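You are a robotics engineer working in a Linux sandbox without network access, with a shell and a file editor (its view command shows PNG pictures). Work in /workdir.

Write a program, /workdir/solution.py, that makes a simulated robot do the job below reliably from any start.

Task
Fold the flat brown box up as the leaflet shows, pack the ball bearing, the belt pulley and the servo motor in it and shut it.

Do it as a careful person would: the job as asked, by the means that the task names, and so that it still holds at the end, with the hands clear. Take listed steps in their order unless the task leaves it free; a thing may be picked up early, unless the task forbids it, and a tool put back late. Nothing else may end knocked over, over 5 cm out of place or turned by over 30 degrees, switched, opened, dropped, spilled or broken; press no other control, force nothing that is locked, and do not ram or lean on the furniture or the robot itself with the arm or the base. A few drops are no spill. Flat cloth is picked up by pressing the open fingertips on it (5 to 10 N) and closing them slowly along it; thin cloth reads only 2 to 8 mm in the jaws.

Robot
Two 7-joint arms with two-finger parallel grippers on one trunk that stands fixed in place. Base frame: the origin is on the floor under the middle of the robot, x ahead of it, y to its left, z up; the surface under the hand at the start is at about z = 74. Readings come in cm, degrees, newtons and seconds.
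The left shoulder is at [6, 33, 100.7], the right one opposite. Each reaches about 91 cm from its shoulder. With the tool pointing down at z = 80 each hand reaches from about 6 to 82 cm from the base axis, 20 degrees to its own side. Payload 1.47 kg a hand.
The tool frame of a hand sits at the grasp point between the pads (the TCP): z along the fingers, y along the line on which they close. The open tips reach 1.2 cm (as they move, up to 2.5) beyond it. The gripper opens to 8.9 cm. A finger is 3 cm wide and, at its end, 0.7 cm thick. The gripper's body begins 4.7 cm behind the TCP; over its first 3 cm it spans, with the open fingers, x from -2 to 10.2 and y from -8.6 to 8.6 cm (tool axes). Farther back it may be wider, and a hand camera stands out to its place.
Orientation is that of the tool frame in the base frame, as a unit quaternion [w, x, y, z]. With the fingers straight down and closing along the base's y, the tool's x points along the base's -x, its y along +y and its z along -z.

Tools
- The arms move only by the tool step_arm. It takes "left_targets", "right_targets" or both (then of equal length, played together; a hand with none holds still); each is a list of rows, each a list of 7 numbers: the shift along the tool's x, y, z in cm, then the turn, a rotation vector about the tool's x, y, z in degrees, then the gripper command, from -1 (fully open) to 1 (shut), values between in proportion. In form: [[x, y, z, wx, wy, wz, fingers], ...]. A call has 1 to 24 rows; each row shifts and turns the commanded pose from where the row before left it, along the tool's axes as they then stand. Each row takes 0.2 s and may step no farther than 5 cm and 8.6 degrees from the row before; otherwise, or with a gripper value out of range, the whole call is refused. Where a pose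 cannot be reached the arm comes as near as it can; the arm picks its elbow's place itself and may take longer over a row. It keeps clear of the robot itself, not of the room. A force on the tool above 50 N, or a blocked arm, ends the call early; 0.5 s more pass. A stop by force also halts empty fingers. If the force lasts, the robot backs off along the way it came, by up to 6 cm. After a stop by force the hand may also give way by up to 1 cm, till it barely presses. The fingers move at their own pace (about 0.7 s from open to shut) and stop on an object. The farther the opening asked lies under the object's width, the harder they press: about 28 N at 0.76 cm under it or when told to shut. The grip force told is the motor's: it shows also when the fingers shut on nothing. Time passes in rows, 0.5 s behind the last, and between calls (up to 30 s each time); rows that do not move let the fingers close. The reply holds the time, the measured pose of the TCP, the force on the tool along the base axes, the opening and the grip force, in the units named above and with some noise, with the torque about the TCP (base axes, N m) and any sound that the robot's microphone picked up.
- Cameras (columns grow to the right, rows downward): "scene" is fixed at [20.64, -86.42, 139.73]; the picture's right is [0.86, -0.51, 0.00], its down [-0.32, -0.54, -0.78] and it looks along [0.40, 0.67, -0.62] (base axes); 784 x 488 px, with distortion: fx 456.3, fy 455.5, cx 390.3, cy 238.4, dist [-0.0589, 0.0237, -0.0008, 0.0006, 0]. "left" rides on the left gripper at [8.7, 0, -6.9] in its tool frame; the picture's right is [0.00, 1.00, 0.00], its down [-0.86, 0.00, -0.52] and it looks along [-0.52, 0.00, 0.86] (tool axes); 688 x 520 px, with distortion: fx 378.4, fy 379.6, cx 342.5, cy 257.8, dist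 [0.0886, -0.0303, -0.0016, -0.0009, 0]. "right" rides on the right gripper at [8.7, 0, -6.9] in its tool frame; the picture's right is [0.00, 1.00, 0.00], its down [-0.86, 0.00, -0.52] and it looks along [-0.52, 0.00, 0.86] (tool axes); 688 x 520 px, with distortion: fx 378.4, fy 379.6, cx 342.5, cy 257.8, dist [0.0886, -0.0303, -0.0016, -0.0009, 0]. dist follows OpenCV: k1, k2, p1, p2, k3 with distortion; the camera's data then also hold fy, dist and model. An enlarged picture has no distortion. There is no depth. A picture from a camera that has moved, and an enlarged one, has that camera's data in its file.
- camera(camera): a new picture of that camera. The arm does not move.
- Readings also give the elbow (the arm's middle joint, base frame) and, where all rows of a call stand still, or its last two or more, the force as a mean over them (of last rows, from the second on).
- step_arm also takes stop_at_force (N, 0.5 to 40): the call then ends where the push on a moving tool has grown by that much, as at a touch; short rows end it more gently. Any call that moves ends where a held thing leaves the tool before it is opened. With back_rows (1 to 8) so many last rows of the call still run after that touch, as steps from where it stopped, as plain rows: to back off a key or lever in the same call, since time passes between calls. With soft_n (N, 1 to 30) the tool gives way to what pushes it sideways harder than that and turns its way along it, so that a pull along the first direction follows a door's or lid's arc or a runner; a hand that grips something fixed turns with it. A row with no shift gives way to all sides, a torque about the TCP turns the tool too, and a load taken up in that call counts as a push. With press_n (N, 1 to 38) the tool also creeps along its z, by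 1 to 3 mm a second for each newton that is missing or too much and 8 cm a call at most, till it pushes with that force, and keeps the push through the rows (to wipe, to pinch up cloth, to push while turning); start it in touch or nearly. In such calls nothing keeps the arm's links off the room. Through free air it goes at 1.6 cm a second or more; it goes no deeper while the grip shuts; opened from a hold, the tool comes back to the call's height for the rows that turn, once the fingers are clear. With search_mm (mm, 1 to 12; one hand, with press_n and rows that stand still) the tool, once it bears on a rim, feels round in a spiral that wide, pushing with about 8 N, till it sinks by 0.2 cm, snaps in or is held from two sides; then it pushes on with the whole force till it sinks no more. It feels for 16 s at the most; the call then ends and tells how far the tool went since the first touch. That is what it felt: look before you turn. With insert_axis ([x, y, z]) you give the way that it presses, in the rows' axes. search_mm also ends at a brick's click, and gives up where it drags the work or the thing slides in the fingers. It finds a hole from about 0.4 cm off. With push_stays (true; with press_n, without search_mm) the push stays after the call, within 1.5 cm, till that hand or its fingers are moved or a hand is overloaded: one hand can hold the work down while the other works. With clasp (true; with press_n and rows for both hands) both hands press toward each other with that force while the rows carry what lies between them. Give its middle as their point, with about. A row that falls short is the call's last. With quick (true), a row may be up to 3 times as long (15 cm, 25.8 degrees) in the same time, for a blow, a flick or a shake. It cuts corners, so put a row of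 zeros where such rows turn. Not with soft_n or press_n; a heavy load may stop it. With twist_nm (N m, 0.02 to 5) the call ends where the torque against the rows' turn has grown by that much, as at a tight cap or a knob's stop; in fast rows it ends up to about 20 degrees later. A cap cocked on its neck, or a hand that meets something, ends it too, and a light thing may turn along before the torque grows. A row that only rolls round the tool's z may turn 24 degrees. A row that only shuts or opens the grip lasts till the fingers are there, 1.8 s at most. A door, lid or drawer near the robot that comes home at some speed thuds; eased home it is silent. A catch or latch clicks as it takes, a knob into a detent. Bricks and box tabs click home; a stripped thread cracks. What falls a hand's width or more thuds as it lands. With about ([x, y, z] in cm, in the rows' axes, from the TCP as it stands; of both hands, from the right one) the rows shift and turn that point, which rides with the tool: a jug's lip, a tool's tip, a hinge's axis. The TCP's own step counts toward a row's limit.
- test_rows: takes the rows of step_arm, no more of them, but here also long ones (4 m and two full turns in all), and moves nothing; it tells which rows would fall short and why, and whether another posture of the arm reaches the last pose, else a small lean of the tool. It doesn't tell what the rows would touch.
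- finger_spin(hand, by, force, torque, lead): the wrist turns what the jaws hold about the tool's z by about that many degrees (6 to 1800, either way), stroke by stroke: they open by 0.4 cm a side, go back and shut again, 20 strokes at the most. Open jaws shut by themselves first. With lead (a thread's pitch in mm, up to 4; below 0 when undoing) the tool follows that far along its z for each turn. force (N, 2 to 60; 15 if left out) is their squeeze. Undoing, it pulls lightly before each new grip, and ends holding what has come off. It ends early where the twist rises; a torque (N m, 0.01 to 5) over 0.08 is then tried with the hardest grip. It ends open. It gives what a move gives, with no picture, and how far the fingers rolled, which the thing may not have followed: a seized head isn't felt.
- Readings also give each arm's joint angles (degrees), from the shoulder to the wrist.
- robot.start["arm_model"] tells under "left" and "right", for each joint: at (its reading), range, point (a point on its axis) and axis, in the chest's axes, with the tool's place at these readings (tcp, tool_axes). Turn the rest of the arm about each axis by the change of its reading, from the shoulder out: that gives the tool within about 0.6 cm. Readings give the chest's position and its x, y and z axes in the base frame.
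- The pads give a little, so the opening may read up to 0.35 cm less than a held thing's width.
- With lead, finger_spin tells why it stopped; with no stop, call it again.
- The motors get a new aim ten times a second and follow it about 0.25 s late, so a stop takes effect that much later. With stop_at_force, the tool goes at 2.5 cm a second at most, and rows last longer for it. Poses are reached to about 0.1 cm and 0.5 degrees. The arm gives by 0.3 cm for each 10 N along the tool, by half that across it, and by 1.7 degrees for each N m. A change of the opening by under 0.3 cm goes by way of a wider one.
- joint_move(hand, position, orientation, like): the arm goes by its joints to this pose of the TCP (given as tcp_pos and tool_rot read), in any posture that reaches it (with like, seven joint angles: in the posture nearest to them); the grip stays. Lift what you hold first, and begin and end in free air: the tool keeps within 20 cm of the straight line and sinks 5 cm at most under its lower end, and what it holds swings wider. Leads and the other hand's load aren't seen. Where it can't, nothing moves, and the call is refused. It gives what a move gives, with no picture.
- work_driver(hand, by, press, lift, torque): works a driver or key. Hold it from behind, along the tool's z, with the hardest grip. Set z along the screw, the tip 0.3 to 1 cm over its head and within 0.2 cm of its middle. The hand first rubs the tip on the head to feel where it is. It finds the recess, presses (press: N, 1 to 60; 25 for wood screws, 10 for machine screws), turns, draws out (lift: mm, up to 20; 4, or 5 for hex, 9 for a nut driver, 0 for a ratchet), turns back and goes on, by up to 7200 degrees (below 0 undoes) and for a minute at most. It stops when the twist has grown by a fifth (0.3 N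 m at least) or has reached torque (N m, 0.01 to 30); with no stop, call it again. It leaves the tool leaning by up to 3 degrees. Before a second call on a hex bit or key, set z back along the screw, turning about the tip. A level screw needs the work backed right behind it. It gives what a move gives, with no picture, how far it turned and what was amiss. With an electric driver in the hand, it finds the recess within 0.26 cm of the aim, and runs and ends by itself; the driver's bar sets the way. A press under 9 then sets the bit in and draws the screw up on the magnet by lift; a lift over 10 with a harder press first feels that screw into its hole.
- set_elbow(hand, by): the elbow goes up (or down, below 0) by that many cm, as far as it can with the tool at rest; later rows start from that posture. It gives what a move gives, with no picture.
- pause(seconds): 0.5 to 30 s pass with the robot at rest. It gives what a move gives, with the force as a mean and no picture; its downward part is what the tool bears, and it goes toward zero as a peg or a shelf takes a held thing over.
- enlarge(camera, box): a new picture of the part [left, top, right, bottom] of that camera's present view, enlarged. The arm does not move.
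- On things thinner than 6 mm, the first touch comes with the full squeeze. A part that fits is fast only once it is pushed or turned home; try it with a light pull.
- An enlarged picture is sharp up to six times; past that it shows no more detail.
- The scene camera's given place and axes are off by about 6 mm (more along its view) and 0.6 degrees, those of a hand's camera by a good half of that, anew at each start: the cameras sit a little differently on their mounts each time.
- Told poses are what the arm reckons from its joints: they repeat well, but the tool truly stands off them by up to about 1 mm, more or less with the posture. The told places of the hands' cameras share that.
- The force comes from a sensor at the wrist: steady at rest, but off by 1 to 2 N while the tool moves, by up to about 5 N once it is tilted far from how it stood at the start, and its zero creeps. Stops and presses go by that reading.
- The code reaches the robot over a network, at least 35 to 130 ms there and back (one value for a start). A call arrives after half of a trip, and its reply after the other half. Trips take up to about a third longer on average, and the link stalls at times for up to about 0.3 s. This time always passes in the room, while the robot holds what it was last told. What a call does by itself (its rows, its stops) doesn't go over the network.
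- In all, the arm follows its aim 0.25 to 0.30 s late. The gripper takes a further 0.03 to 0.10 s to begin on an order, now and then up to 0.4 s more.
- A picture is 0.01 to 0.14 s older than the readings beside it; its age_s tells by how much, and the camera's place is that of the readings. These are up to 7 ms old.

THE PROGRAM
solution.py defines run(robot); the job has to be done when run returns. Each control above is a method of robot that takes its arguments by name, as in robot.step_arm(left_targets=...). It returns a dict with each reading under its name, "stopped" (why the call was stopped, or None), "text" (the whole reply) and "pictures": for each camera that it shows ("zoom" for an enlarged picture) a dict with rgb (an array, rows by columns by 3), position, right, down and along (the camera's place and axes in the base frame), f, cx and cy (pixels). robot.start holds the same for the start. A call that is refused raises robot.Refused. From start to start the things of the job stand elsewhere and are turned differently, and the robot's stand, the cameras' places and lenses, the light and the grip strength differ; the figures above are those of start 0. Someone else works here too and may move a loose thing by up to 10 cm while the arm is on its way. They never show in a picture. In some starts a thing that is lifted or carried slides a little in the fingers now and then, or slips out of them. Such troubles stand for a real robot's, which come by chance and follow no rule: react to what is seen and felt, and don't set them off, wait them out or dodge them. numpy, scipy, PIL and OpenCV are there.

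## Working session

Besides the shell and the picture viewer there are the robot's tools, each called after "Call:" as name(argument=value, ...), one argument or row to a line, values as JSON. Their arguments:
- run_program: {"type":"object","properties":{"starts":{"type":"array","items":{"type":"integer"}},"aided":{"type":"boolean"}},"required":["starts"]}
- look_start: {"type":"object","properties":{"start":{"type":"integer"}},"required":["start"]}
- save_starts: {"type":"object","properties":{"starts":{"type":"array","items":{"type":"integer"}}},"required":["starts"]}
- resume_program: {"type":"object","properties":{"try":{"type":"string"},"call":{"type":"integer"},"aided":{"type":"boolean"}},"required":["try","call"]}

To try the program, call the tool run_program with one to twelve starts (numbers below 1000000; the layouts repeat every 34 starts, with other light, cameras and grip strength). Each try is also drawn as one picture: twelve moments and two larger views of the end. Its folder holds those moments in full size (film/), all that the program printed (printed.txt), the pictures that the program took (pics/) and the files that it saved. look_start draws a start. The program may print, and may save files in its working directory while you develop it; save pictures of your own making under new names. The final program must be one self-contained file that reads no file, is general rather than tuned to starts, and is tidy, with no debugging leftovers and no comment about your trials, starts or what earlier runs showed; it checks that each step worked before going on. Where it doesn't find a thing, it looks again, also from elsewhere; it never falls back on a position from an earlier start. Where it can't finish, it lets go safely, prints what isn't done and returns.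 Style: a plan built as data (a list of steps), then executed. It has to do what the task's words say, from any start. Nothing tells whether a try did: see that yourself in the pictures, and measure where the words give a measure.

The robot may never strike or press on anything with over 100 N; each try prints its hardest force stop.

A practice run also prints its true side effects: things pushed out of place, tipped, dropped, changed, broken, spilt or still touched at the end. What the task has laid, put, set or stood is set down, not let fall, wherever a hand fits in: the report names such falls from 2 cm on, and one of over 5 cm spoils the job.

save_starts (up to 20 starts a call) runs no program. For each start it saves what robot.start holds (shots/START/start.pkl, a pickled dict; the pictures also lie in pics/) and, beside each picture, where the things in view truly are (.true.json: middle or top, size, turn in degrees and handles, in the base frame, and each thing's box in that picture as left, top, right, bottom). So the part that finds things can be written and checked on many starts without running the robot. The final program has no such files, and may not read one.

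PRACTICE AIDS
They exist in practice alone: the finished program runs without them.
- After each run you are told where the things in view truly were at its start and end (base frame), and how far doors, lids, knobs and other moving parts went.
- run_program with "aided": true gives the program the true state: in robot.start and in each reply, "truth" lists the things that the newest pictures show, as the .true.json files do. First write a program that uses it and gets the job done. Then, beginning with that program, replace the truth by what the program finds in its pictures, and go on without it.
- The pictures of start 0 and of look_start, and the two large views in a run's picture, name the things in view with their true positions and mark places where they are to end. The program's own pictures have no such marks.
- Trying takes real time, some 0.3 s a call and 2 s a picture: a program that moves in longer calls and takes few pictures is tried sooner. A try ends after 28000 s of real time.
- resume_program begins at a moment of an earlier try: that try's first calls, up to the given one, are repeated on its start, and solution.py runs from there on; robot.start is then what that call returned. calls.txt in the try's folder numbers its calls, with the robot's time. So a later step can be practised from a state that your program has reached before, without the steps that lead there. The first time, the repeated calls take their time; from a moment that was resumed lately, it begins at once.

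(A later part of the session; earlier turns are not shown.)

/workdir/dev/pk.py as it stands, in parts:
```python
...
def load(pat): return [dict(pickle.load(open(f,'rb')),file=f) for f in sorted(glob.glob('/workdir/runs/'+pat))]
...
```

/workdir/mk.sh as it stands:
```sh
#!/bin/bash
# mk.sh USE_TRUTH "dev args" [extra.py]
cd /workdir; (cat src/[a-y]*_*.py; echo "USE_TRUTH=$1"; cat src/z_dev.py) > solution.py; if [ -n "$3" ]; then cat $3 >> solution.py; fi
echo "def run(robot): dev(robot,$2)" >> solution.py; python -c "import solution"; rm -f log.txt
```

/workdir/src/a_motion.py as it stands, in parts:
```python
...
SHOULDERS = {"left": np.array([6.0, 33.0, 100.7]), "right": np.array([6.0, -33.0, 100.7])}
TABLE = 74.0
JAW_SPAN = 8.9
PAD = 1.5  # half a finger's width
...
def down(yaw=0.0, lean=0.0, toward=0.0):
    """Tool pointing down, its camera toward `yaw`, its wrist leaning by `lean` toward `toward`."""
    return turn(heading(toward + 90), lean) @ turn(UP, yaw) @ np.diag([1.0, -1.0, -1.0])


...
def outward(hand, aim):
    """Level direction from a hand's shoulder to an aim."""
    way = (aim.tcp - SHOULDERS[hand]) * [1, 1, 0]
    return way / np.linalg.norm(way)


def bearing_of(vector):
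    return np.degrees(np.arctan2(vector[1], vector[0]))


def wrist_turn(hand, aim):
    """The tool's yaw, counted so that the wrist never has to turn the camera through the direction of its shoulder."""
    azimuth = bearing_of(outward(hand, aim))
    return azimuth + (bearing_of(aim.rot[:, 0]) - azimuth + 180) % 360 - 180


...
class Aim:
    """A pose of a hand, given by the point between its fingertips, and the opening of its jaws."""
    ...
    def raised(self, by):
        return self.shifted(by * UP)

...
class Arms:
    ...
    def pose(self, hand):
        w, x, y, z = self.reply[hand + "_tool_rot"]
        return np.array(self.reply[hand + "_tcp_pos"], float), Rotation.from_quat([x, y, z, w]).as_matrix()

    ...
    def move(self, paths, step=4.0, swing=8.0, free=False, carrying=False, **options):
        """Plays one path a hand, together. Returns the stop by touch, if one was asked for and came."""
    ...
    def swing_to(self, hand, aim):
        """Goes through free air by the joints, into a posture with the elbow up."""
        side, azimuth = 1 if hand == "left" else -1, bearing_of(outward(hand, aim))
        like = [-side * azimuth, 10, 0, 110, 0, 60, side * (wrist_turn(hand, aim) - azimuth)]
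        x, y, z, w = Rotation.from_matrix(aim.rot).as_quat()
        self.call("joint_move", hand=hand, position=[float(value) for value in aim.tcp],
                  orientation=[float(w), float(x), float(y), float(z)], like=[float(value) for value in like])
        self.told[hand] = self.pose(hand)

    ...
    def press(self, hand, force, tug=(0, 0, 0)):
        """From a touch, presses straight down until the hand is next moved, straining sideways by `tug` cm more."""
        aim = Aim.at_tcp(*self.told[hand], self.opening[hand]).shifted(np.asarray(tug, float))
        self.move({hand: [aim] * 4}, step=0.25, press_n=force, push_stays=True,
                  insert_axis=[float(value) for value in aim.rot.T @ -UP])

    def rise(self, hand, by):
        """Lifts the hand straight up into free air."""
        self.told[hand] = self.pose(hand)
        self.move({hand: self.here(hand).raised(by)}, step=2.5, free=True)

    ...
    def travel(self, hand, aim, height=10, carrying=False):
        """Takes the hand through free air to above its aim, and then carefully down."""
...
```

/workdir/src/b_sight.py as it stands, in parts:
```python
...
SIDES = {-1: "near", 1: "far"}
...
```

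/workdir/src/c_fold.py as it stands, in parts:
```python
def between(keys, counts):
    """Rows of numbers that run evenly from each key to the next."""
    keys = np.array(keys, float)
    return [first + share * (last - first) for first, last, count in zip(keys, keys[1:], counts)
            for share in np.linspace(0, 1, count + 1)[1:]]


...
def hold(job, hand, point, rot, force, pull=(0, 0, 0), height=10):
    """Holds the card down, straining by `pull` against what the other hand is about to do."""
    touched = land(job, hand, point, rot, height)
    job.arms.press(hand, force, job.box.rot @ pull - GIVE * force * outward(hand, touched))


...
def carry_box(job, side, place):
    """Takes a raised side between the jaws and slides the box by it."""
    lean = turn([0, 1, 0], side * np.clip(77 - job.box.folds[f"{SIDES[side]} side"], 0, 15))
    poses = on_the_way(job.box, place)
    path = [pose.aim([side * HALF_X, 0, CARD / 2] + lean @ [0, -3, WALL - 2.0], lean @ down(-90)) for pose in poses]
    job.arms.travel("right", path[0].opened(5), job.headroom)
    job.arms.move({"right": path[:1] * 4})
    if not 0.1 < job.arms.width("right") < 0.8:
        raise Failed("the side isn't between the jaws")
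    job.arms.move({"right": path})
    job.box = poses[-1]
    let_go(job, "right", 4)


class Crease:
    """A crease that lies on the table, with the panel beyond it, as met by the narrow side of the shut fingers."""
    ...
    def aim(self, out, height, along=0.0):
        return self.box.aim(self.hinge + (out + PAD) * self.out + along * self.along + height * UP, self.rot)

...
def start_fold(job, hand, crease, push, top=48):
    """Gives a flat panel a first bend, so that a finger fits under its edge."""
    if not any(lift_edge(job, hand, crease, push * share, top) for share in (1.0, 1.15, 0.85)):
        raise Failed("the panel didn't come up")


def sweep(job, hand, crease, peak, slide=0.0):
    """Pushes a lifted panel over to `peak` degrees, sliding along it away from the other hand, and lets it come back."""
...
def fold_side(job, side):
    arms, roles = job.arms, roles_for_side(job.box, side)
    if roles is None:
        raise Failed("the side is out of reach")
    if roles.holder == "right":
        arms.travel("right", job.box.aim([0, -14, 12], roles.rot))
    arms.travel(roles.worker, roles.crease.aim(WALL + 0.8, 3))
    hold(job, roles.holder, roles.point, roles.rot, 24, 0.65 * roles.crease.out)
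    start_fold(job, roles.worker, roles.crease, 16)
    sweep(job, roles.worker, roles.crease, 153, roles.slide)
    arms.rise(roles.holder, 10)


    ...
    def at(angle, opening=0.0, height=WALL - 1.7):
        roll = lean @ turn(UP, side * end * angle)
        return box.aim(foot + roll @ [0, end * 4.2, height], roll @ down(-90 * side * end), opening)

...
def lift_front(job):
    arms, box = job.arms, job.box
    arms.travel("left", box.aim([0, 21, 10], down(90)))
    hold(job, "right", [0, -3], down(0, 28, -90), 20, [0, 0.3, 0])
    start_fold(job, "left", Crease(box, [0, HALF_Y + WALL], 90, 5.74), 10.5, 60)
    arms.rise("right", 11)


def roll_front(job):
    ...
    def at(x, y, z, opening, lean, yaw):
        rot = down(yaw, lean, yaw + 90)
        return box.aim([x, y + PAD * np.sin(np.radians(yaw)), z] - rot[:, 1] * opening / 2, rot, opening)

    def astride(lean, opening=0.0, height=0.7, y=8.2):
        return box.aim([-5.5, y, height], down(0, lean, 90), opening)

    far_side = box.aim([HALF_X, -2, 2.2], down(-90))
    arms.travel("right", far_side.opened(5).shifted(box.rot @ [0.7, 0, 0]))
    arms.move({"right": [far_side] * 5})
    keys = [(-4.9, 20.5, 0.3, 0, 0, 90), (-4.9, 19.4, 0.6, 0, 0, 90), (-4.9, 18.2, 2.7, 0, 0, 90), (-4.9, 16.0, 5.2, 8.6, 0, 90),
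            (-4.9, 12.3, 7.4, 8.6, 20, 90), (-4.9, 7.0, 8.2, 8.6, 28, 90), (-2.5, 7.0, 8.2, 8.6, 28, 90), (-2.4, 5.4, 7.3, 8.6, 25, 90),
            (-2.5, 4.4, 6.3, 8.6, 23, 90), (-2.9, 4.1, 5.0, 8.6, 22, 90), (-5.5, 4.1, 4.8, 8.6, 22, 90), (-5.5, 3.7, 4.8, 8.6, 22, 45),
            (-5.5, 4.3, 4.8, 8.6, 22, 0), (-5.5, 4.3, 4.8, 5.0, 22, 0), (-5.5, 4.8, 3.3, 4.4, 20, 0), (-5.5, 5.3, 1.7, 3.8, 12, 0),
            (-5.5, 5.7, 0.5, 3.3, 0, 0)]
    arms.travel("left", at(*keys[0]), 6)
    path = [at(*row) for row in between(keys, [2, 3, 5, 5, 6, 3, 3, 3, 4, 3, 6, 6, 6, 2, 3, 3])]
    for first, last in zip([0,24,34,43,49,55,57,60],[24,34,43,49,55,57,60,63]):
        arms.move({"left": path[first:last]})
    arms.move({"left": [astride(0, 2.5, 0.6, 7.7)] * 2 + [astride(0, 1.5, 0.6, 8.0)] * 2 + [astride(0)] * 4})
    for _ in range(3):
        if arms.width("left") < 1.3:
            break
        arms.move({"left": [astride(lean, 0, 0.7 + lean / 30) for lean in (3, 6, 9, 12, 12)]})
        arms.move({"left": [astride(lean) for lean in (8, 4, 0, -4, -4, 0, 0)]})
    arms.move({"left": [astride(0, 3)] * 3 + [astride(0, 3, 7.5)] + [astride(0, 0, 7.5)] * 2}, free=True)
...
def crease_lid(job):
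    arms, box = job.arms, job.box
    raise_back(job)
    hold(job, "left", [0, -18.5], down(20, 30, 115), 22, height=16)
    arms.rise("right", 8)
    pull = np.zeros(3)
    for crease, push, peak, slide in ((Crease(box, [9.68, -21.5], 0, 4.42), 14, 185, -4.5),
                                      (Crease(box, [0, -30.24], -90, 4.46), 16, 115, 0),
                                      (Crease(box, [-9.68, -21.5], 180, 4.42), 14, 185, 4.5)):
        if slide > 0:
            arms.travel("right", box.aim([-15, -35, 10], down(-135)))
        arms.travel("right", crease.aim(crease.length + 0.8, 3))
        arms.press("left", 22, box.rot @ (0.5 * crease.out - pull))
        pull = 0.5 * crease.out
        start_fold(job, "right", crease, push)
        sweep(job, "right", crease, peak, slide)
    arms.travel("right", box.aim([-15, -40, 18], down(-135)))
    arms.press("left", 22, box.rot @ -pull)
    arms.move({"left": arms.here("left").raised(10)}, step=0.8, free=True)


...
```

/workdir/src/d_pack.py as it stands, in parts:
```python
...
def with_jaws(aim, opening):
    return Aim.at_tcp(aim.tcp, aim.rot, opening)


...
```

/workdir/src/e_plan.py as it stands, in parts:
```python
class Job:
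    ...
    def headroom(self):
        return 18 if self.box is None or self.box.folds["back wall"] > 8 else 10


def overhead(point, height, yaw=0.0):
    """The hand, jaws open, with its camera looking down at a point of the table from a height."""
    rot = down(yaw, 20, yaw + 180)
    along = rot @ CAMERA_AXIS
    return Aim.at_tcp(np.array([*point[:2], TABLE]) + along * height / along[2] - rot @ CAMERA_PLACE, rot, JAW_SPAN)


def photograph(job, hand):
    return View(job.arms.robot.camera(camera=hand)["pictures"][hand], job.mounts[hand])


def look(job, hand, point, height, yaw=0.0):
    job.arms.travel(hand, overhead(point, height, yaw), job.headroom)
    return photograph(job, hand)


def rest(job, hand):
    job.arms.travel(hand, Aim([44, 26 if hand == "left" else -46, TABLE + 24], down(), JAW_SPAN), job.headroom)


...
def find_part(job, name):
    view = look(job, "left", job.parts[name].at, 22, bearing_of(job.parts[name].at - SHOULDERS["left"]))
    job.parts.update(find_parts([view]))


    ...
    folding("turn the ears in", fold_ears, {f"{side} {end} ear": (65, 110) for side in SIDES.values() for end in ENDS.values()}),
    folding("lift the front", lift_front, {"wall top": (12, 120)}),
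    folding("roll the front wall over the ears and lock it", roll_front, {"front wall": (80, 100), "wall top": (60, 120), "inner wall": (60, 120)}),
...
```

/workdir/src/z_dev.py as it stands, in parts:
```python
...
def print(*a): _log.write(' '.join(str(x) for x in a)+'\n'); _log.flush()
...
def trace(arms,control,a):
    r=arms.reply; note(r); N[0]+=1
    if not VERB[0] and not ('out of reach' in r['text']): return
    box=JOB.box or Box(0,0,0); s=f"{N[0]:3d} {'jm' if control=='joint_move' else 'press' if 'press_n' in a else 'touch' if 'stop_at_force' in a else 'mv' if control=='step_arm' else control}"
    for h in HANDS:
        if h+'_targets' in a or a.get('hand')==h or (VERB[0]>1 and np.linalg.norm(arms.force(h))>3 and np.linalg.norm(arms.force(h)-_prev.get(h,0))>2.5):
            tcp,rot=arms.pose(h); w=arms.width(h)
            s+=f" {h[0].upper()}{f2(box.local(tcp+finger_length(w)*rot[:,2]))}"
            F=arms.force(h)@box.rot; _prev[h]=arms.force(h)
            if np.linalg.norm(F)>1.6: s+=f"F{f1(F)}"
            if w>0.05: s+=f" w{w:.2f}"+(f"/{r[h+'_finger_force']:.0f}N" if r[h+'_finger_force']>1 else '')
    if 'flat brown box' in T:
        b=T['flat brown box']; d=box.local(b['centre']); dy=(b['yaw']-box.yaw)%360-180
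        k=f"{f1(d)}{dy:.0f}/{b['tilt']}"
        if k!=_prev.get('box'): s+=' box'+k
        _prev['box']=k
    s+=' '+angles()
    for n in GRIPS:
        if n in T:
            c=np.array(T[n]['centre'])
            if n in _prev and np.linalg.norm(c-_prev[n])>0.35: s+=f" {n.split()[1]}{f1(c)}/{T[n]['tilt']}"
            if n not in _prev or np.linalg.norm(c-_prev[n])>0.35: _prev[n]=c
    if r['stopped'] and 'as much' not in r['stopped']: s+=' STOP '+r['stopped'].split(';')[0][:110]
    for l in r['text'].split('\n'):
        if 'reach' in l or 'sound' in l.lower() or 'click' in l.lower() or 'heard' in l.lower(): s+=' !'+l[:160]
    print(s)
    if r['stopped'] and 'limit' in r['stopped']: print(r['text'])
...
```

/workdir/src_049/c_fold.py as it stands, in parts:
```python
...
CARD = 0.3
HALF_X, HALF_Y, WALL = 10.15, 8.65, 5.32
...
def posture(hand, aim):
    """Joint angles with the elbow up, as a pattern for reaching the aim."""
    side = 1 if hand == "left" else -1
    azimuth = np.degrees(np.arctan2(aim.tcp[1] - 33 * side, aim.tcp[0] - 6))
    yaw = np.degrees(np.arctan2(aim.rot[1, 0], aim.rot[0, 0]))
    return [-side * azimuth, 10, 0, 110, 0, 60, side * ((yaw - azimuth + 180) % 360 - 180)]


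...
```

```bash
cd /workdir; python - <<'E'
import pickle,numpy as np
np.set_printoptions(precision=2,suppress=True,linewidth=200)
S=pickle.load(open('shots/0/start.pkl','rb'))
for h in ('left','right'):
    m=S['arm_model'][h]
    for k in m: print(h,k,np.array(m[k]).tolist())
print(S.keys())
E
ls runs/056_start3; cat runs/056_start3/calls.txt | sed -n 80,100p | cut -c1-200
```

```text
left at [47.03, -9.78, -18.43, 117.27, -3.21, 72.05, -150.12]
left range [[-175.0, 175.0], [-116.0, 118.0], [-175.0, 175.0], [-3.0, 181.0], [-175.0, 175.0], [-95.0, 178.0], [-175.0, 175.0]]
left point [[6.0, 33.0, 0.0], [6.0, 33.0, 0.0], [2.61, 36.64, 28.87], [7.17, 34.18, 29.72], [37.71, 17.16, 26.52], [37.71, 17.16, 26.52], [44.3, 13.37, 16.82]]
left axis [[0.0, 0.0, -1.0], [0.7317, 0.6816, 0.0], [0.1158, -0.1243, -0.9855], [0.4818, 0.8746, -0.0537], [-0.8251, 0.4735, 0.3083], [0.4976, 0.8674, -0.0005], [0.0003, 0.0004, 1.0]]
left slides [False, False, False, False, False, False, False]
left tcp [44.3, 13.37, 1.84]
left tool_axes [[-1.0, -0.0007, 0.0003], [-0.0007, 1.0, -0.0004], [-0.0003, -0.0004, -1.0]]
right at [86.54, -42.65, -57.15, 124.88, -34.94, 83.2, -137.56]
right range [[-175.0, 175.0], [-116.0, 118.0], [-175.0, 175.0], [-3.0, 181.0], [-175.0, 175.0], [-95.0, 178.0], [-175.0, 175.0]]
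right point [[6.0, -33.0, 0.0], [6.0, -33.0, 0.0], [4.8, -52.82, 21.55], [9.33, -50.99, 23.48], [37.93, -30.74, 25.7], [37.93, -30.74, 25.7], [43.52, -25.6, 16.0]]
right axis [[0.0, 0.0, 1.0], [-0.9982, 0.0604, 0.0], [-0.0409, -0.6763, 0.7355], [-0.5041, 0.6495, 0.5692], [0.7311, 0.6718, -0.1191], [-0.6766, 0.7364, 0.0007], [-0.0011, 0.0, -1.0]]
right slides [False, False, False, False, False, False, False]
right tcp [43.5, -25.6, 1.02]
right tool_axes [[-1.0, -0.0024, 0.0011], [-0.0024, 1.0, 0.0], [-0.0011, 0.0, -1.0]]
dict_keys(['stopped', 'text', 'time', 'left_tcp_pos', 'left_tool_rot', 'left_wrist_force', 'left_wrist_torque', 'left_width', 'left_finger_force', 'left_joint angles', 'left_elbow', 'right_tcp_pos', 'right_tool_rot', 'right_wrist_force', 'right_wrist_torque', 'right_width', 'right_finger_force', 'right_joint angles', 'right_elbow', 'chest position', 'chest axes', 'pictures', 'arm_model'])
01_sv_right.pkl
02_sv_left.pkl
03_sv_left.pkl
04_s0_left.pkl
05_s0_right.pkl
06_s0_left.pkl
07_s0_right.pkl
08_s2_right.pkl
calls.txt
film
film.png
log.txt
pics
printed.txt
solution.py
80 173.6 s step_arm
81 175.7 s step_arm
82 179.0 s step_arm
83 180.4 s step_arm
84 185.4 s step_arm
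85 186.9 s step_arm
86 190.7 s step_arm
87 192.0 s step_arm
88 193.6 s step_arm
89 195.5 s step_arm
```

```bash
cd /workdir; python - <<'E'
import re
p='src/c_fold.py'; s=open(p).read()
s=s.replace('''    path = [pose.aim([side * HALF_X, 0, CARD / 2] + lean @ [0, -3, WALL - 2.0], lean @ down(-90)) for pose in poses]
''','''    path = min(([pose.aim([side * HALF_X, 0, CARD / 2] + lean @ [0, -3, WALL - 2.0], lean @ down(yaw)) for pose in poses]
                for yaw in (-90, 90)), key=lambda path: max(abs(wrist_bend("right", aim)) for aim in path))
''')
s=s.replace('''    hold(job, roles.holder, roles.point, roles.rot, 24, 0.65 * roles.crease.out)
    start_fold(job, roles.worker, roles.crease, 16)
''','''    hold(job, roles.holder, roles.point, roles.rot, 33, 0.75 * roles.crease.out)
    if job.box.folds[f"{SIDES[side]} side"] < 9:
        start_fold(job, roles.worker, roles.crease, 16)
''')
s=s.replace('''    hold(job, "right", [0, -3], down(0, 28, -90), 20, [0, 0.3, 0])
    start_fold(job, "left", Crease(box, [0, HALF_Y + WALL], 90, 5.74), 10.5, 60)
    arms.rise("right", 11)
''','''    hold(job, "right", [0, -3], down(0, 28, -90), 26, [0, 0.4, 0])
    if box.folds["front wall"] + box.folds["wall top"] < 9:
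        start_fold(job, "left", Crease(box, [0, HALF_Y + WALL], 90, 5.74), 10.5, 60)
    keys = [(20.6, 0.4, 0), (19.2, 0.6, 0), (18.0, 1.5, 0), (16.0, 3.0, 5), (12.0, 3.6, 10), (7.7, 4.0, 10), (7.7, 4.0, 10), (12.5, 4.0, 10),
            (17.0, 6.0, 10), (17.0, 12.0, 0)]
    path = [box.aim([0, y + PAD, z], down(90, lean, 90)) for y, z, lean in keys[:1] + between(keys, [2, 2, 3, 5, 8, 1, 4, 2, 2])]
    for first, last in zip([0,8,13,17,22],[8,13,17,22,40]):
        arms.move({"left": path[first:last]})
    arms.rise("right", 11)
''')
s=s.replace('''    keys = [(-4.9, 20.5, 0.3, 0, 0, 90), (-4.9, 19.4, 0.6, 0, 0, 90), (-4.9, 18.2, 2.7, 0, 0, 90), (-4.9, 16.0, 5.2, 8.6, 0, 90),
            (-4.9, 12.3''','''    keys = [(-4.9, 18.0, 5.2, 8.6, 0, 90), (-4.9, 16.0, 5.2, 8.6, 0, 90),
            (-4.9, 12.3''')
s=s.replace('''between(keys, [2, 3, 5, 5, 6, 3,''','''between(keys, [2, 5, 6, 3,''')
s=s.replace("zip([0,24,34,43,49,55,57,60],[24,34,43,49,55,57,60,63])","zip([0,7,13,16,26,35,41,47,49,52],[7,13,16,26,35,41,47,49,52,55])")
s=s.replace('''arms.travel("left", at(*keys[0]), 6)''','''arms.travel("left", at(*keys[0]), 13)''')
s=s.replace('down(20, 30, 115), 22, height=16)','down(20, 30, 115), 30, height=16)').replace('arms.press("left", 22, box.rot @ (0.5 * crease.out - pull))\n        pull = 0.5 * crease.out','arms.press("left", 30, box.rot @ (0.65 * crease.out - pull))\n        pull = 0.65 * crease.out').replace('arms.press("left", 22, box.rot @ -pull)','arms.press("left", 30, box.rot @ -pull)')
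open(p,'w').write(s)
p='src/a_motion.py'; s=open(p).read()
s=s.replace('''def wrist_turn(hand, aim):
    """The tool's yaw, counted so that the wrist never has to turn the camera through the direction of its shoulder."""
    azimuth = bearing_of(outward(hand, aim))
    return azimuth + (bearing_of(aim.rot[:, 0]) - azimuth + 180) % 360 - 180
''','''def wrist_bend(hand, aim):
    """How far the wrist is turned from having the camera on the side away from the shoulder."""
    return (bearing_of(aim.rot[:, 0]) - bearing_of(outward(hand, aim)) + 180) % 360 - 180


def wrist_turn(hand, aim):
    """The tool's yaw, counted so that the wrist never has to turn the camera through the direction of its shoulder."""
    return bearing_of(outward(hand, aim)) + wrist_bend(hand, aim)
''')
s=s.replace('side * (wrist_turn(hand, aim) - azimuth)]','side * wrist_bend(hand, aim)]')
open(p,'w').write(s)
p='src/e_plan.py'; s=open(p).read()
s=s.replace('''def look(job, hand, point, height, yaw=0.0):
    job.arms.travel(hand, overhead(point, height, yaw), job.headroom)
    return photograph(job, hand)


def rest(job, hand):
    job.arms.travel(hand, Aim([44, 26 if hand == "left" else -46, TABLE + 24], down(), JAW_SPAN), job.headroom)
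''','''def hover(job, hand, aim):
    """Takes an empty hand to a pose well above the work, its arm in a fresh posture."""
    arms, here = job.arms, job.arms.here(hand)
    if np.linalg.norm(here.tip - aim.tip) > 0.5 or not np.allclose(here.rot, aim.rot, atol=0.02):
        lifted = here.raised(max(0.0, TABLE + job.headroom + 5 - here.tip[2]))
        arms.move({hand: [lifted, with_jaws(lifted, aim.opening)]}, free=True)
        arms.swing_to(hand, aim)


def look(job, hand, point, height, yaw=0.0):
    hover(job, hand, overhead(point, height, yaw))
    return photograph(job, hand)


def rest(job, hand):
    hover(job, hand, Aim([44, 26 if hand == "left" else -46, TABLE + 24], down(), JAW_SPAN))
''')
s=s.replace('''    view = look(job, "left", job.parts[name].at, 22, bearing_of(job.parts[name].at - SHOULDERS["left"]))
''','''    at = job.parts[name].at
    job.arms.travel("left", overhead(at, 22, bearing_of(at - SHOULDERS["left"])), job.headroom)
    view = photograph(job, "left")
''')
s=s.replace('return 18 if self.box is None or self.box.folds["back wall"] > 8 else 10','return 18 if self.box is None or self.box.folds["back wall"] > 8 else 13 if self.box.folds["front wall"] > 8 else 10')
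s=s.replace('{"wall top": (12, 120)}','{"front wall": (32, 100)}')
open(p,'w').write(s)
p='src/z_dev.py'; s=open(p).read()
s=s.replace('''            if w>0.05: s+=''','''            q=np.array(r[h+'_joint angles'])
            if control=='joint_move' or (np.abs(q[[0,2,4,6]])>163).any() or q[1]>108 or q[1]<-106 or q[3]>170 or q[3]<12 or q[5]<-85: s+=' q'+str(np.int32(np.round(q)).tolist()).replace(' ','')
            if w>0.05: s+=''')
open(p,'w').write(s)
E
./mk.sh 1 "0,8"
```

```text
(no output)
```

Call:
run_program(
  starts=[21,12,3],
  aided=true,
)

```text
start 21: the program ran to its end; ended at 442 s after 200 calls; force stops 0; side effects: none; picture: runs/057_start21/film.png
truly, at the start (base frame, cm): flat brown box middle [65.5, -15.4, 74.1], turned 162.0 degrees; ball bearing middle [62.2, 8.6, 74.9], turned 17.0 degrees; flat brown box inside top [65.5, -15.5, 74.3], turned 162.0 degrees; belt pulley middle [69.8, 11.7, 74.9], turned 42.0 degrees; servo motor middle [53.3, 11.2, 74.9], turned 61.0 degrees; flat brown box right back ear middle [49.9, -22.2, 74.1], turned to 0.0 degrees (shut 90.0, open 0.0); flat brown box right side middle [53.3, -11.5, 74.1], turned to 0.0 degrees (shut 90.0, open 0.0); flat brown box right lid wing middle [47.5, -33.2, 74.1], turned to 0.0 degrees (shut 90.0, open 0.0); flat brown box right front ear middle [56.7, -0.8, 74.1], turned to -0.0 degrees (shut 90.0, open 0.0); flat brown box back wall middle [62.1, -26.2, 74.1], turned to -0.0 degrees (shut 90.0, open 0.0); flat brown box lid middle [58.8, -36.5, 74.1], turned to 0.0 degrees (shut 90.0, open 0.0); flat brown box inner wall middle [70.8, 1.1, 74.1], turned to -0.0 degrees (shut 90.0, open 0.0); flat brown box wall top middle [69.9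, -1.7, 74.1], turned to -0.0 degrees (shut 90.0, open 0.0); flat brown box front wall middle [69.0, -4.6, 74.1], turned to -0.0 degrees (shut 90.0, open 0.0); flat brown box lid flap middle [55.6, -46.3, 74.1], turned to 0.0 degrees (shut 90.0, open 0.0)
truly, at the end (base frame, cm): flat brown box middle [54.1, -16.6, 74.1], turned 180.0 degrees; ball bearing middle [61.4, 16.4, 74.9], turned 17.0 degrees; flat brown box inside top [54.1, -16.7, 74.3], turned 180.0 degrees; belt pulley middle [69.8, 11.7, 74.9], turned 42.0 degrees; servo motor middle [53.0, 19.5, 74.9], turned 61.0 degrees; flat brown box right back ear middle [46.0, -25.4, 77.5], turned to 79.4 degrees (shut 90.0, open 0.0); flat brown box left back ear middle [62.4, -25.4, 77.6], turned to 79.6 degrees (shut 90.0, open 0.0); flat brown box right side middle [43.3, -16.6, 76.7], turned to 74.0 degrees (shut 90.0, open 0.0); flat brown box back wall middle [54.1, -27.9, 74.1], turned to 0.0 degrees (shut 90.0, open 0.0); flat brown box left side middle [65.2, -16.6, 76.7], turned to 71.2 degrees (shut 90.0, open 0.0); flat brown box right front ear middle [46.0, -7.7, 77.5], turned to 79.7 degrees (shut 90.0, open 0.0); flat brown box left front ear middle [62.4, -7.7, 77.6], turned to 79.6 degrees (shut 90.0, open 0.0); flat brown box inner wall middle [54.1, -2.0, 77.5], turned to 16.0 degrees (shut 90.0, open 0.0); flat brown box front wall middle [54.1, -5.2, 74.2], turned to 1.2 degrees (shut 90.0, open 0.0); flat brown box lid middle [54.1, -38.7, 74.1], turned to -0.0 degrees (shut 90.0, open 0.0); flat brown box wall top middle [54.1, -2.5, 74.6], turned to 66.2 degrees (shut 90.0, open 0.0)
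truly, parts that move: flat brown box right back ear turns from 90 (shut) to 0 (open) degrees: 0 at the start, -21.2 to 151.6 on the way, 79.4 at the end; flat brown box right side turns from 90 (shut) to 0 (open) degrees: 0 at the start, 0 to 144.9 on the way, 74 at the end; flat brown box right lid wing turns from 90 (shut) to 0 (open) degrees: 0 at the start, 0 to 0 on the way, 0 at the end; flat brown box right front ear turns from 90 (shut) to 0 (open) degrees: -0 at the start, -21.2 to 151.9 on the way, 79.7 at the end; flat brown box back wall turns from 90 (shut) to 0 (open) degrees: -0 at the start, -0.4 to 0.1 on the way, 0 at the end; flat brown box lid turns from 90 (shut) to 0 (open) degrees: 0 at the start, -0.1 to 0.2 on the way, -0 at the end; flat brown box inner wall turns from 90 (shut) to 0 (open) degrees: -0 at the start, -0 to 33.6 on the way, 16 at the end; flat brown box wall top turns from 90 (shut) to 0 (open) degrees: -0 at the start, -0 to 116.1 on the way, 66.2 at the end

start 12: the program ran to its end; ended at 442 s after 198 calls; force stops 0; side effects: none; picture: runs/057_start12/film.png
truly, at the start (base frame, cm): flat brown box middle [61.0, -13.4, 74.1], turned -150.0 degrees; ball bearing middle [52.6, 11.0, 74.9], turned 67.0 degrees; flat brown box inside top [61.1, -13.5, 74.3], turned -150.0 degrees; belt pulley middle [58.7, 18.4, 74.9], turned -75.0 degrees; servo motor middle [75.7, 24.2, 74.9], turned 61.0 degrees; flat brown box right front ear middle [44.2, -10.2, 74.1], turned to -0.0 degrees (shut 90.0, open 0.0); flat brown box right side middle [49.9, -19.9, 74.1], turned to 0.0 degrees (shut 90.0, open 0.0); blue plug middle [67.6, 52.6, 74.7], turned -93.0 degrees; flat brown box right back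 ear middle [55.6, -29.6, 74.1], turned to 0.0 degrees (shut 90.0, open 0.0); flat brown box front wall middle [55.2, -3.6, 74.1], turned to -0.0 degrees (shut 90.0, open 0.0); flat brown box wall top middle [53.7, -1.1, 74.1], turned to -0.0 degrees (shut 90.0, open 0.0); flat brown box inner wall middle [52.2, 1.5, 74.1], turned to -0.0 degrees (shut 90.0, open 0.0); flat brown box back wall middle [66.7, -23.2, 74.1], turned to -0.0 degrees (shut 90.0, open 0.0); flat brown box left front ear middle [66.3, 2.8, 74.1], turned to -0.0 degrees (shut 90.0, open 0.0); flat brown box right lid wing middle [62.2, -38.7, 74.1], turned to 0.0 degrees (shut 90.0, open 0.0)
truly, at the end (base frame, cm): flat brown box middle [50.9, -16.6, 74.1], turned 180.0 degrees; ball bearing middle [48.1, 17.0, 74.9], turned 67.0 degrees; flat brown box inside top [50.9, -16.7, 74.3], turned 180.0 degrees; belt pulley middle [58.7, 18.4, 74.9], turned -75.0 degrees; servo motor middle [67.6, 23.9, 74.9], turned 61.0 degrees; flat brown box right back ear middle [42.7, -25.4, 77.5], turned to 79.1 degrees (shut 90.0, open 0.0); flat brown box left back ear middle [59.1, -25.5, 77.6], turned to 79.6 degrees (shut 90.0, open 0.0); flat brown box right side middle [40.0, -16.5, 76.7], turned to 73.5 degrees (shut 90.0, open 0.0); flat brown box back wall middle [50.9, -27.9, 74.1], turned to 0.0 degrees (shut 90.0, open 0.0); flat brown box left side middle [61.9, -16.6, 76.7], turned to 71.8 degrees (shut 90.0, open 0.0); flat brown box right front ear middle [42.8, -7.7, 77.5], turned to 79.3 degrees (shut 90.0, open 0.0); flat brown box left front ear middle [59.2, -7.8, 77.6], turned to 79.6 degrees (shut 90.0, open 0.0); flat brown box inner wall middle [51.0, -2.0, 77.4], turned to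 6.8 degrees (shut 90.0, open 0.0); flat brown box front wall middle [51.0, -5.2, 74.2], turned to 0.4 degrees (shut 90.0, open 0.0); flat brown box lid middle [50.8, -38.7, 74.1], turned to -0.0 degrees (shut 90.0, open 0.0); flat brown box wall top middle [51.0, -2.5, 74.5], turned to 73.4 degrees (shut 90.0, open 0.0)
truly, parts that move: flat brown box right front ear turns from 90 (shut) to 0 (open) degrees: -0 at the start, -20.4 to 151.5 on the way, 79.3 at the end; flat brown box right side turns from 90 (shut) to 0 (open) degrees: 0 at the start, 0 to 144.7 on the way, 73.5 at the end; flat brown box right back ear turns from 90 (shut) to 0 (open) degrees: 0 at the start, -20.4 to 151.3 on the way, 79.1 at the end; flat brown box front wall turns from 90 (shut) to 0 (open) degrees: -0 at the start, -0.1 to 14.7 on the way, 0.4 at the end; flat brown box wall top turns from 90 (shut) to 0 (open) degrees: -0 at the start, -0 to 128.5 on the way, 73.4 at the end; flat brown box inner wall turns from 90 (shut) to 0 (open) degrees: -0 at the start, -0 to 19.6 on the way, 6.8 at the end; flat brown box back wall turns from 90 (shut) to 0 (open) degrees: -0 at the start, -0.7 to 0.4 on the way, 0 at the end; flat brown box left front ear turns from 90 (shut) to 0 (open) degrees: -0 at the start, -8.8 to 152 on the way, 79.6 at the end

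start 3: the program ran to its end; ended at 432 s after 191 calls; force stops 0; side effects: none; picture: runs/057_start3/film.png
truly, at the start (base frame, cm): flat brown box middle [48.8, 6.3, 74.1], turned 140.0 degrees; ball bearing middle [71.7, 21.0, 74.9], turned -12.0 degrees; flat brown box inside top [48.7, 6.2, 74.3], turned 140.0 degrees; belt pulley middle [46.1, 30.3, 74.9], turned -75.0 degrees; servo motor middle [38.4, 26.1, 74.9], turned -154.0 degrees; flat brown box lid middle [34.7, -10.7, 74.1], turned to -0.0 degrees (shut 90.0, open 0.0); flat brown box back wall middle [41.6, -2.4, 74.1], turned to -0.0 degrees (shut 90.0, open 0.0); flat brown box left lid wing middle [43.6, -18.5, 74.1], turned to 0.0 degrees (shut 90.0, open 0.0); flat brown box right front ear middle [46.2, 23.2, 74.1], turned to 0.0 degrees (shut 90.0, open 0.0); flat brown box left back ear middle [51.5, -10.5, 74.1], turned to 0.0 degrees (shut 90.0, open 0.0); flat brown box right lid wing middle [25.5, -3.5, 74.1], turned to 0.0 degrees (shut 90.0, open 0.0); flat brown box right back ear middle [31.8, 5.8, 74.1], turned to 0.0 degrees (shut 90.0, open 0.0); flat brown box lid flap middle [28.1, -18.7, 74.1], turned to 0.0 degrees (shut 90.0, open 0.0); flat brown box right side middle [39.0, 14.5, 74.1], turned to 0.0 degrees (shut 90.0, open 0.0); flat brown box left side middle [58.7, -1.8, 74.1], turned to -0.0 degrees (shut 90.0, open 0.0); flat brown box front wall middle [56.1, 15.1, 74.1], turned to -0.0 degrees (shut 90.0, open 0.0)
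truly, at the end (base frame, cm): flat brown box middle [50.6, -16.6, 74.2], turned 179.0 degrees; ball bearing middle [71.7, 21.0, 74.9], turned -12.0 degrees; flat brown box inside top [50.6, -16.8, 74.3], turned 179.0 degrees; belt pulley middle [62.6, 29.0, 74.9], turned -75.0 degrees; servo motor middle [38.4, 26.1, 74.9], turned -154.0 degrees; flat brown box right back ear middle [42.5, -25.4, 77.5], turned to 79.8 degrees (shut 90.0, open 0.0); flat brown box left back ear middle [58.8, -25.6, 77.6], turned to 79.5 degrees (shut 90.0, open 0.0); flat brown box right side middle [39.8, -16.5, 76.7], turned to 74.1 degrees (shut 90.0, open 0.0); flat brown box back wall middle [50.5, -27.9, 74.2], turned to -0.0 degrees (shut 90.0, open 0.0); flat brown box left side middle [61.6, -16.7, 76.7], turned to 71.8 degrees (shut 90.0, open 0.0); flat brown box right front ear middle [42.6, -7.7, 77.5], turned to 79.3 degrees (shut 90.0, open 0.0); flat brown box left front ear middle [59.0, -7.9, 77.6], turned to 79.7 degrees (shut 90.0, open 0.0); flat brown box inner wall middle [50.8, -2.1, 77.4], turned to 7.8 degrees (shut 90.0, open 0.0); flat brown box front wall middle [50.8, -5.3, 74.2], turned to 0.5 degrees (shut 90.0, open 0.0); flat brown box lid middle [50.4, -38.7, 74.1], turned to 0.0 degrees (shut 90.0, open 0.0); flat brown box wall top middle [50.8, -2.6, 74.5], turned to 73.4 degrees (shut 90.0, open 0.0)
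truly, parts that move: flat brown box lid turns from 90 (shut) to 0 (open) degrees: -0 at the start, -0.1 to 0.1 on the way, 0 at the end; flat brown box back wall turns from 90 (shut) to 0 (open) degrees: -0 at the start, -0.3 to 0.1 on the way, -0 at the end; flat brown box left lid wing turns from 90 (shut) to 0 (open) degrees: 0 at the start, 0 to 0 on the way, 0 at the end; flat brown box right front ear turns from 90 (shut) to 0 (open) degrees: 0 at the start, -22.2 to 151.1 on the way, 79.3 at the end; flat brown box left back ear turns from 90 (shut) to 0 (open) degrees: 0 at the start, -8.8 to 152.1 on the way, 79.5 at the end; flat brown box right lid wing turns from 90 (shut) to 0 (open) degrees: 0 at the start, 0 to 0 on the way, 0 at the end; flat brown box right back ear turns from 90 (shut) to 0 (open) degrees: 0 at the start, -22.1 to 152.3 on the way, 79.8 at the end; flat brown box lid flap turns from 90 (shut) to 0 (open) degrees: 0 at the start, 0 to 0 on the way, 0 at the end
```

```bash
cd /workdir; for r in 057_start21 057_start12; do ./lg $r | grep -A24 '== fold up the near' | cut -c1-170| awk '/== slide/{exit} {print}'; ./lg $r | grep -A24 '== lift the front' | cut -c1-190 | head -24; done; grep -h ' jm ' runs/057_start21/log.txt | cut -c1-150 | head -20
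```

```text
== fold up the near side 60.6
 33 mv R[0.05 -14.06 12.04] box[0.0 0.0 0.1]0/0 
 40 press R[0.90 -2.55 0.29]F[10.2 4.0 31.7] 
 46 mv L[-16.86 -0.03 0.06]F[-11.7 2.7 2.2] 
 47 mv L[-16.86 -0.03 0.06]F[-17.8 5.1 6.2] 
 48 mv L[-16.84 -0.02 0.59]F[-15.1 3.0 -0.4] Sn=6
 49 mv L[-16.70 -0.03 1.36]F[-19.2 4.1 -0.3] Sn=14
 50 mv L[-16.27 -0.02 2.51]F[-21.2 4.7 4.3] box[0.0 -0.1 0.1]0/0 Sn=27
 51 mv L[-15.20 -0.05 3.95]F[-16.3 5.4 10.1] Sn=48
 52 mv L[-18.03 -0.02 0.30] Sn=20
 53 mv L[-8.27 4.80 2.66]F[-12.7 1.6 9.6] Sn=145 Efn=-21 Ebn=-21
 54 mv L[-13.87 5.01 10.74] R[0.89 -2.59 0.28]F[9.0 3.1 33.7] Sn=74 Efn=-8 Ebn=-8
 55 mv R[-0.45 -2.85 7.21] box[-1.0 -0.4 0.1]1/0 Sn=73
 57 jm L[-33.29 32.78 24.02] q[10,-17,0,130,0,67,10] w8.88 
 59 jm R[-1.39 -4.47 25.46] q[4,6,12,109,-10,45,21] w8.88 
== lift the front 316.7
140 mv L[-0.14 21.08 9.90] box[0.0 0.0 0.1]0/0 
143 touch R[-0.09 -2.97 0.47]F[1.1 -0.1 1.2] 
144 press R[-0.09 -2.96 0.32]F[4.3 -0.8 24.4] 
149 touch L[-0.08 21.28 0.12] Sf=71
150 mv L[0.07 21.30 0.05]F[-2.9 6.0 4.0] 
151 mv L[0.08 21.28 0.05]F[-4.4 10.2 6.0] 
152 mv L[0.08 21.26 0.82]F[-1.0 7.9 -0.1] FW=3 WT=1 IW=1
153 mv L[0.10 21.04 1.76]F[-2.0 12.2 1.3] FW=4 WT=6 IW=5
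154 mv L[0.18 20.68 2.76]F[-2.4 13.3 2.5] R[-0.11 -3.10 0.33]F[2.5 -3.0 25.8] box[0.0 -0.1 0.1]0/0 WT=11 IW=10
155 mv L[0.20 19.75 3.83]F[-2.2 11.4 4.6] FW=0 WT=24 IW=20
156 mv L[0.25 18.65 4.62]F[-0.5 8.3 5.8] WT=26 IW=33
157 mv L[0.04 22.35 0.36] WT=9 IW=13
158 mv L[0.14 17.77 3.01]F[-0.2 4.2 1.6] FW=6 WT=27 IW=34
159 mv L[0.09 13.90 3.54]F[-0.2 6.1 1.5] FW=17 WT=84 IW=31
160 mv L[0.01 11.40 3.76]F[0.5 2.2 1.1] Eff=85 Efn=85 FW=9 WT=110 IW=28
161 mv L[-0.03 9.28 4.05]F[0.4 0.7 1.7] Eff=86 Efn=86 FW=6 WT=115
162 mv L[-0.04 18.54 12.04] Eff=80 Efn=80 FW=2 WT=60 IW=16
165 jm L[-10.40 42.41 23.96] q[10,-17,1,130,0,66,10] w8.84 
167 jm R[-1.36 -5.07 25.46] q[14,-12,2,130,-7,43,20] w8.88 
== lift the front 375.1
169 mv L[0.01 21.00 9.93] box[0.0 0.0 0.1]0/0 
173 press R[-0.03 -3.04 0.32]F[4.2 -0.3 24.3] 
174 mv L[-0.14 17.50 3.03] R[-0.02 -3.04 0.32]F[3.2 -0.6 27.4] 
== fold up the near side 55.7
 38 press L[0.93 2.45 0.27]F[7.1 0.2 31.7] 
 41 touch R[-17.73 0.04 -0.00] q[5,12,10,142,-5,26,163] 
 44 mv R[-16.92 -0.06 0.14]F[-11.3 -0.6 5.2] q[5,14,10,139,-5,29,163] 
 45 mv R[-16.94 -0.06 0.15]F[-17.7 -0.3 9.2] q[6,14,9,138,-5,30,163] 
 46 mv R[-16.94 -0.05 0.58]F[-14.3 -2.0 -0.3] q[6,13,9,138,-4,31,163] Sn=5
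 47 mv R[-16.79 -0.06 1.35]F[-17.6 -1.3 -0.2] q[6,12,10,137,-4,33,163] Sn=13
 48 mv R[-16.44 -0.06 2.29]F[-22.0 -1.5 4.1] Sn=24
 49 mv R[-15.61 -0.04 3.58]F[-20.0 -0.2 11.1] box[0.0 0.0 0.1]1/0 Sn=41
 50 mv R[-18.06 0.01 0.26] Sn=16
 51 mv R[-8.36 -4.85 2.58]F[-10.7 3.3 11.3] Sn=145 Efn=-20 Ebn=-20
 52 mv R[-14.10 -5.02 10.61] Sn=73 Efn=-7 Ebn=-7
 53 mv L[-0.12 3.12 6.94] box[-0.6 0.5 0.1]1/0 
 55 jm L[4.98 42.70 23.99] q[11,-17,0,130,0,66,10] w8.88 
 57 jm R[-1.49 -5.88 25.47] q[3,6,12,110,-9,45,21] w8.88 
== lift the front 316.7
141 touch R[0.03 -3.04 0.51] box[0.0 0.1 0.1]0/0 
142 press R[0.02 -3.01 0.35]F[3.6 -2.7 25.5] 
148 mv L[0.06 21.30 -0.01]F[-1.4 6.2 2.2] 
149 mv L[0.07 21.29 -0.01]F[-2.3 9.9 3.5] 
150 mv L[0.08 21.24 0.83]F[0.0 9.1 -0.1] box[0.0 0.0 0.1]0/0 FW=3 WT=2 IW=1
151 mv L[0.09 21.03 1.87]F[-1.4 12.5 0.8] FW=4 WT=6 IW=6
152 mv L[0.13 20.66 2.84]F[-1.4 14.0 2.9] WT=12 IW=11
153 mv L[0.12 19.70 3.90]F[-1.8 11.0 4.1] FW=0 WT=27 IW=18
154 mv L[0.19 18.52 4.61]F[0.7 6.1 3.0] WT=41 IW=20
155 mv L[0.10 22.34 0.37] WT=17 IW=6
156 mv L[0.05 17.74 2.97]F[0.2 3.9 1.2] FW=6 WT=43 IW=18
157 mv L[-0.01 13.89 3.49]F[0.4 5.5 1.0] FW=15 WT=98 IW=16
158 mv L[-0.05 11.47 3.80]F[0.2 2.9 1.2] Eff=84 Efn=84 FW=7 WT=123 IW=14
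159 mv L[-0.11 9.22 4.01]F[-0.5 1.7 1.3] Eff=85 Efn=85 FW=3 WT=128 IW=13
160 mv L[-0.06 18.43 11.95] Eff=80 Efn=79 FW=0 WT=68 IW=7
161 mv R[-0.76 -2.81 9.80] box[-0.1 -0.1 0.2]0/0 
163 jm L[-7.07 42.53 24.03] q[10,-17,1,130,0,66,10] w8.88 
165 jm R[-1.29 -5.06 25.45] q[18,-18,-1,136,-9,44,22] w8.85 
== lift the front 372.9
167 mv L[-0.13 20.93 9.90] box[0.0 0.0 0.2]0/0 
170 touch R[0.03 -3.03 0.51] box[0.1 0.0 0.1]0/0 
171 press R[0.02 -3.02 0.34]F[4.2 -1.6 24.7] 
173 mv L[0.00 13.60 3.70]F[-0.1 2.6 -0.2] FW=6 WT=108 IW=10
  2 jm R[-5.10 -14.95 37.48] q[8,-12,-1,110,-3,62,8] w8.88 
  4 jm L[-20.51 32.68 37.47] q[16,-9,-2,107,-6,63,16] w8.88 
  6 jm L[-4.84 16.73 37.44] q[37,30,-11,57,-4,76,29] w8.88 
  9 jm R[-10.94 -35.74 24.05] q[-18,-14,-1,127,0,66,-19] w8.88 
 29 jm L[-33.20 32.76 24.04] q[11,-17,0,130,0,67,10] w8.88 
 31 jm R[-1.45 -4.40 25.43]F[0.1 1.6 0.4] q[-1,7,18,109,-10,46,22] w8.88 
 57 jm L[-33.29 32.78 24.02] q[10,-17,0,130,0,67,10] w8.88 
 59 jm R[-1.39 -4.47 25.46] q[4,6,12,109,-10,45,21] w8.88 
 67 jm R[-1.30 -4.97 25.44] q[14,-12,1,130,-7,43,19] w8.84 
 70 jm R[0.37 -1.43 25.40] q[7,1,2,112,22,62,-81] w8.84 
 73 jm R[0.50 -4.60 25.45] q[18,5,4,106,-22,71,100] w8.84 
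 76 jm R[-1.34 -5.00 25.43] q[17,-12,-2,130,-8,43,20] w8.84 
100 jm L[-9.74 43.04 23.99] q[11,-17,-1,130,0,67,11] w8.88 
102 jm R[-1.37 -5.04 25.41] q[13,-12,2,130,-7,43,19] w8.88 
136 jm L[-10.36 42.40 23.98] q[10,-17,0,130,0,66,11] w8.88 
138 jm R[-1.36 -4.98 25.41] q[14,-12,2,130,-7,43,20] w8.88 
165 jm L[-10.40 42.41 23.96] q[10,-17,1,130,0,66,10] w8.84 
167 jm R[-1.36 -5.07 25.46] q[14,-12,2,130,-7,43,20] w8.88 
181 jm L[-10.39 42.52 24.03] q[8,-17,2,130,1,67,10] w8.88 
183 jm R[-1.31 -5.03 25.48] q[14,-12,1,130,-7,43,20] w8.88 
```

```bash
cd /workdir; python - <<'E'
p='src/c_fold.py'; s=open(p).read()
a=s.index('    if box.folds["front wall"] + box.folds["wall top"] < 9:'); b=s.index('    arms.rise("right", 11)\n')
s=s[:a]+'''    crease = Crease(box, [0, HALF_Y], 90, 11.05)
    if box.folds["front wall"] < 6:
        start_fold(job, "left", crease, 9, 36)
    sweep(job, "left", crease, 116)
'''+s[b:]
open(p,'w').write(s)
E
./mk.sh 1 "7,8,(51,-17)"; grep -B3 '== lift the front' runs/057_start12/log.txt | head -5 | cut -c1-100; sed -n 134,140p runs/057_start12/calls.txt;  grep -B3 '== lift the front' runs/057_start21/log.txt | head -5 | cut -c1-100;  grep -B3 '== lift the front' runs/057_start3/log.txt | head -5 | cut -c1-100
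```

```text
134 jm L[-7.04 42.51 24.03] q[11,-17,0,130,0,67,10] w8.88 
135 mv R[1.60 -5.57 16.08] w8.85 
136 jm R[-1.32 -5.04 25.46] q[18,-19,-1,136,-9,44,22] w8.85 
== lift the front 316.7
--
134 313.5 s joint_move
135 315.1 s step_arm
136 316.7 s joint_move
137 316.7 s camera
138 319.9 s step_arm
139 321.9 s step_arm
140 326.0 s step_arm
136 jm L[-10.36 42.40 23.98] q[10,-17,0,130,0,66,11] w8.88 
137 mv R[1.70 -5.55 16.15] w8.88 
138 jm R[-1.36 -4.98 25.41] q[14,-12,2,130,-7,43,20] w8.88 
== lift the front 316.7
--
127 jm L[-7.05 42.42 23.95] q[10,-17,1,130,0,67,10] w8.88 
128 mv R[1.71 -5.54 16.23] w8.88 
129 jm R[-1.32 -4.93 25.46] q[18,-19,-1,136,-9,44,22] w8.88 
== lift the front 303.9
--
```

Call:
resume_program(
  try="057_start12",
  call=137,
  aided=true,
)

```text
start 12: the program ran to its end; ended at 498 s after 86 calls; force stops 0; side effects: none; picture: runs/058_start12/film.png
truly, at the start (base frame, cm): flat brown box middle [61.0, -13.4, 74.1], turned -150.0 degrees; ball bearing middle [52.6, 11.0, 74.9], turned 67.0 degrees; flat brown box inside top [61.1, -13.5, 74.3], turned -150.0 degrees; belt pulley middle [58.7, 18.4, 74.9], turned -75.0 degrees; servo motor middle [75.7, 24.2, 74.9], turned 61.0 degrees; flat brown box right front ear middle [44.2, -10.2, 74.1], turned to -0.0 degrees (shut 90.0, open 0.0); flat brown box right side middle [49.9, -19.9, 74.1], turned to 0.0 degrees (shut 90.0, open 0.0); blue plug middle [67.6, 52.6, 74.7], turned -93.0 degrees; flat brown box right back ear middle [55.6, -29.6, 74.1], turned to 0.0 degrees (shut 90.0, open 0.0); flat brown box front wall middle [55.2, -3.6, 74.1], turned to -0.0 degrees (shut 90.0, open 0.0); flat brown box wall top middle [53.7, -1.1, 74.1],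 turned to -0.0 degrees (shut 90.0, open 0.0); flat brown box inner wall middle [52.2, 1.5, 74.1], turned to -0.0 degrees (shut 90.0, open 0.0); flat brown box back wall middle [66.7, -23.2, 74.1], turned to -0.0 degrees (shut 90.0, open 0.0); flat brown box left front ear middle [66.3, 2.8, 74.1], turned to -0.0 degrees (shut 90.0, open 0.0); flat brown box right lid wing middle [62.2, -38.7, 74.1], turned to 0.0 degrees (shut 90.0, open 0.0)
truly, at the end (base frame, cm): flat brown box middle [50.8, -16.6, 74.2], turned -180.0 degrees; ball bearing middle [48.1, 17.0, 74.9], turned 67.0 degrees; flat brown box inside top [50.8, -16.8, 74.3], turned -180.0 degrees; belt pulley middle [58.7, 18.4, 74.9], turned -75.0 degrees; servo motor middle [67.6, 23.9, 74.9], turned 61.0 degrees; flat brown box right back ear middle [43.5, -25.5, 76.9], turned to 78.8 degrees (shut 90.0, open 0.0); flat brown box wall top middle [50.8, -8.2, 79.5], turned to 80.8 degrees (shut 90.0, open 0.0); flat brown box left back ear middle [58.2, -25.4, 76.8], turned to 79.5 degrees (shut 90.0, open 0.0); flat brown box right side middle [40.6, -16.6, 76.8], turned to 88.8 degrees (shut 90.0, open 0.0); flat brown box inner wall middle [50.8, -8.6, 77.0], turned to 98.3 degrees (shut 90.0, open 0.0); flat brown box left side middle [61.0, -16.6, 76.8], turned to 89.7 degrees (shut 90.0, open 0.0); flat brown box back wall middle [50.9, -27.9, 74.2], turned to -0.0 degrees (shut 90.0, open 0.0); flat brown box front wall middle [50.8, -7.9, 76.8], turned to 89.5 degrees (shut 90.0, open 0.0); flat brown box left front ear middle [58.1, -8.2, 76.8], turned to 89.6 degrees (shut 90.0, open 0.0); flat brown box lid middle [50.9, -38.7, 74.1], turned to 0.0 degrees (shut 90.0, open 0.0); flat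 brown box right lid wing middle [39.1, -39.1, 74.2], turned to 0.1 degrees (shut 90.0, open 0.0)
truly, parts that move: flat brown box right front ear turns from 90 (shut) to 0 (open) degrees: -0 at the start, -20.4 to 151.5 on the way, 89.6 at the end; flat brown box right side turns from 90 (shut) to 0 (open) degrees: 0 at the start, 0 to 144.7 on the way, 88.8 at the end; flat brown box right back ear turns from 90 (shut) to 0 (open) degrees: 0 at the start, -20.4 to 151.3 on the way, 78.8 at the end; flat brown box front wall turns from 90 (shut) to 0 (open) degrees: -0 at the start, -0.1 to 97.5 on the way, 89.5 at the end; flat brown box wall top turns from 90 (shut) to 0 (open) degrees: -0 at the start, -1.1 to 98.5 on the way, 80.8 at the end; flat brown box inner wall turns from 90 (shut) to 0 (open) degrees: -0 at the start, -1.5 to 110.8 on the way, 98.3 at the end; flat brown box back wall turns from 90 (shut) to 0 (open) degrees: -0 at the start, -1.3 to 0.4 on the way, -0 at the end; flat brown box left front ear turns from 90 (shut) to 0 (open) degrees: -0 at the start, -8.8 to 152 on the way, 89.6 at the end
```

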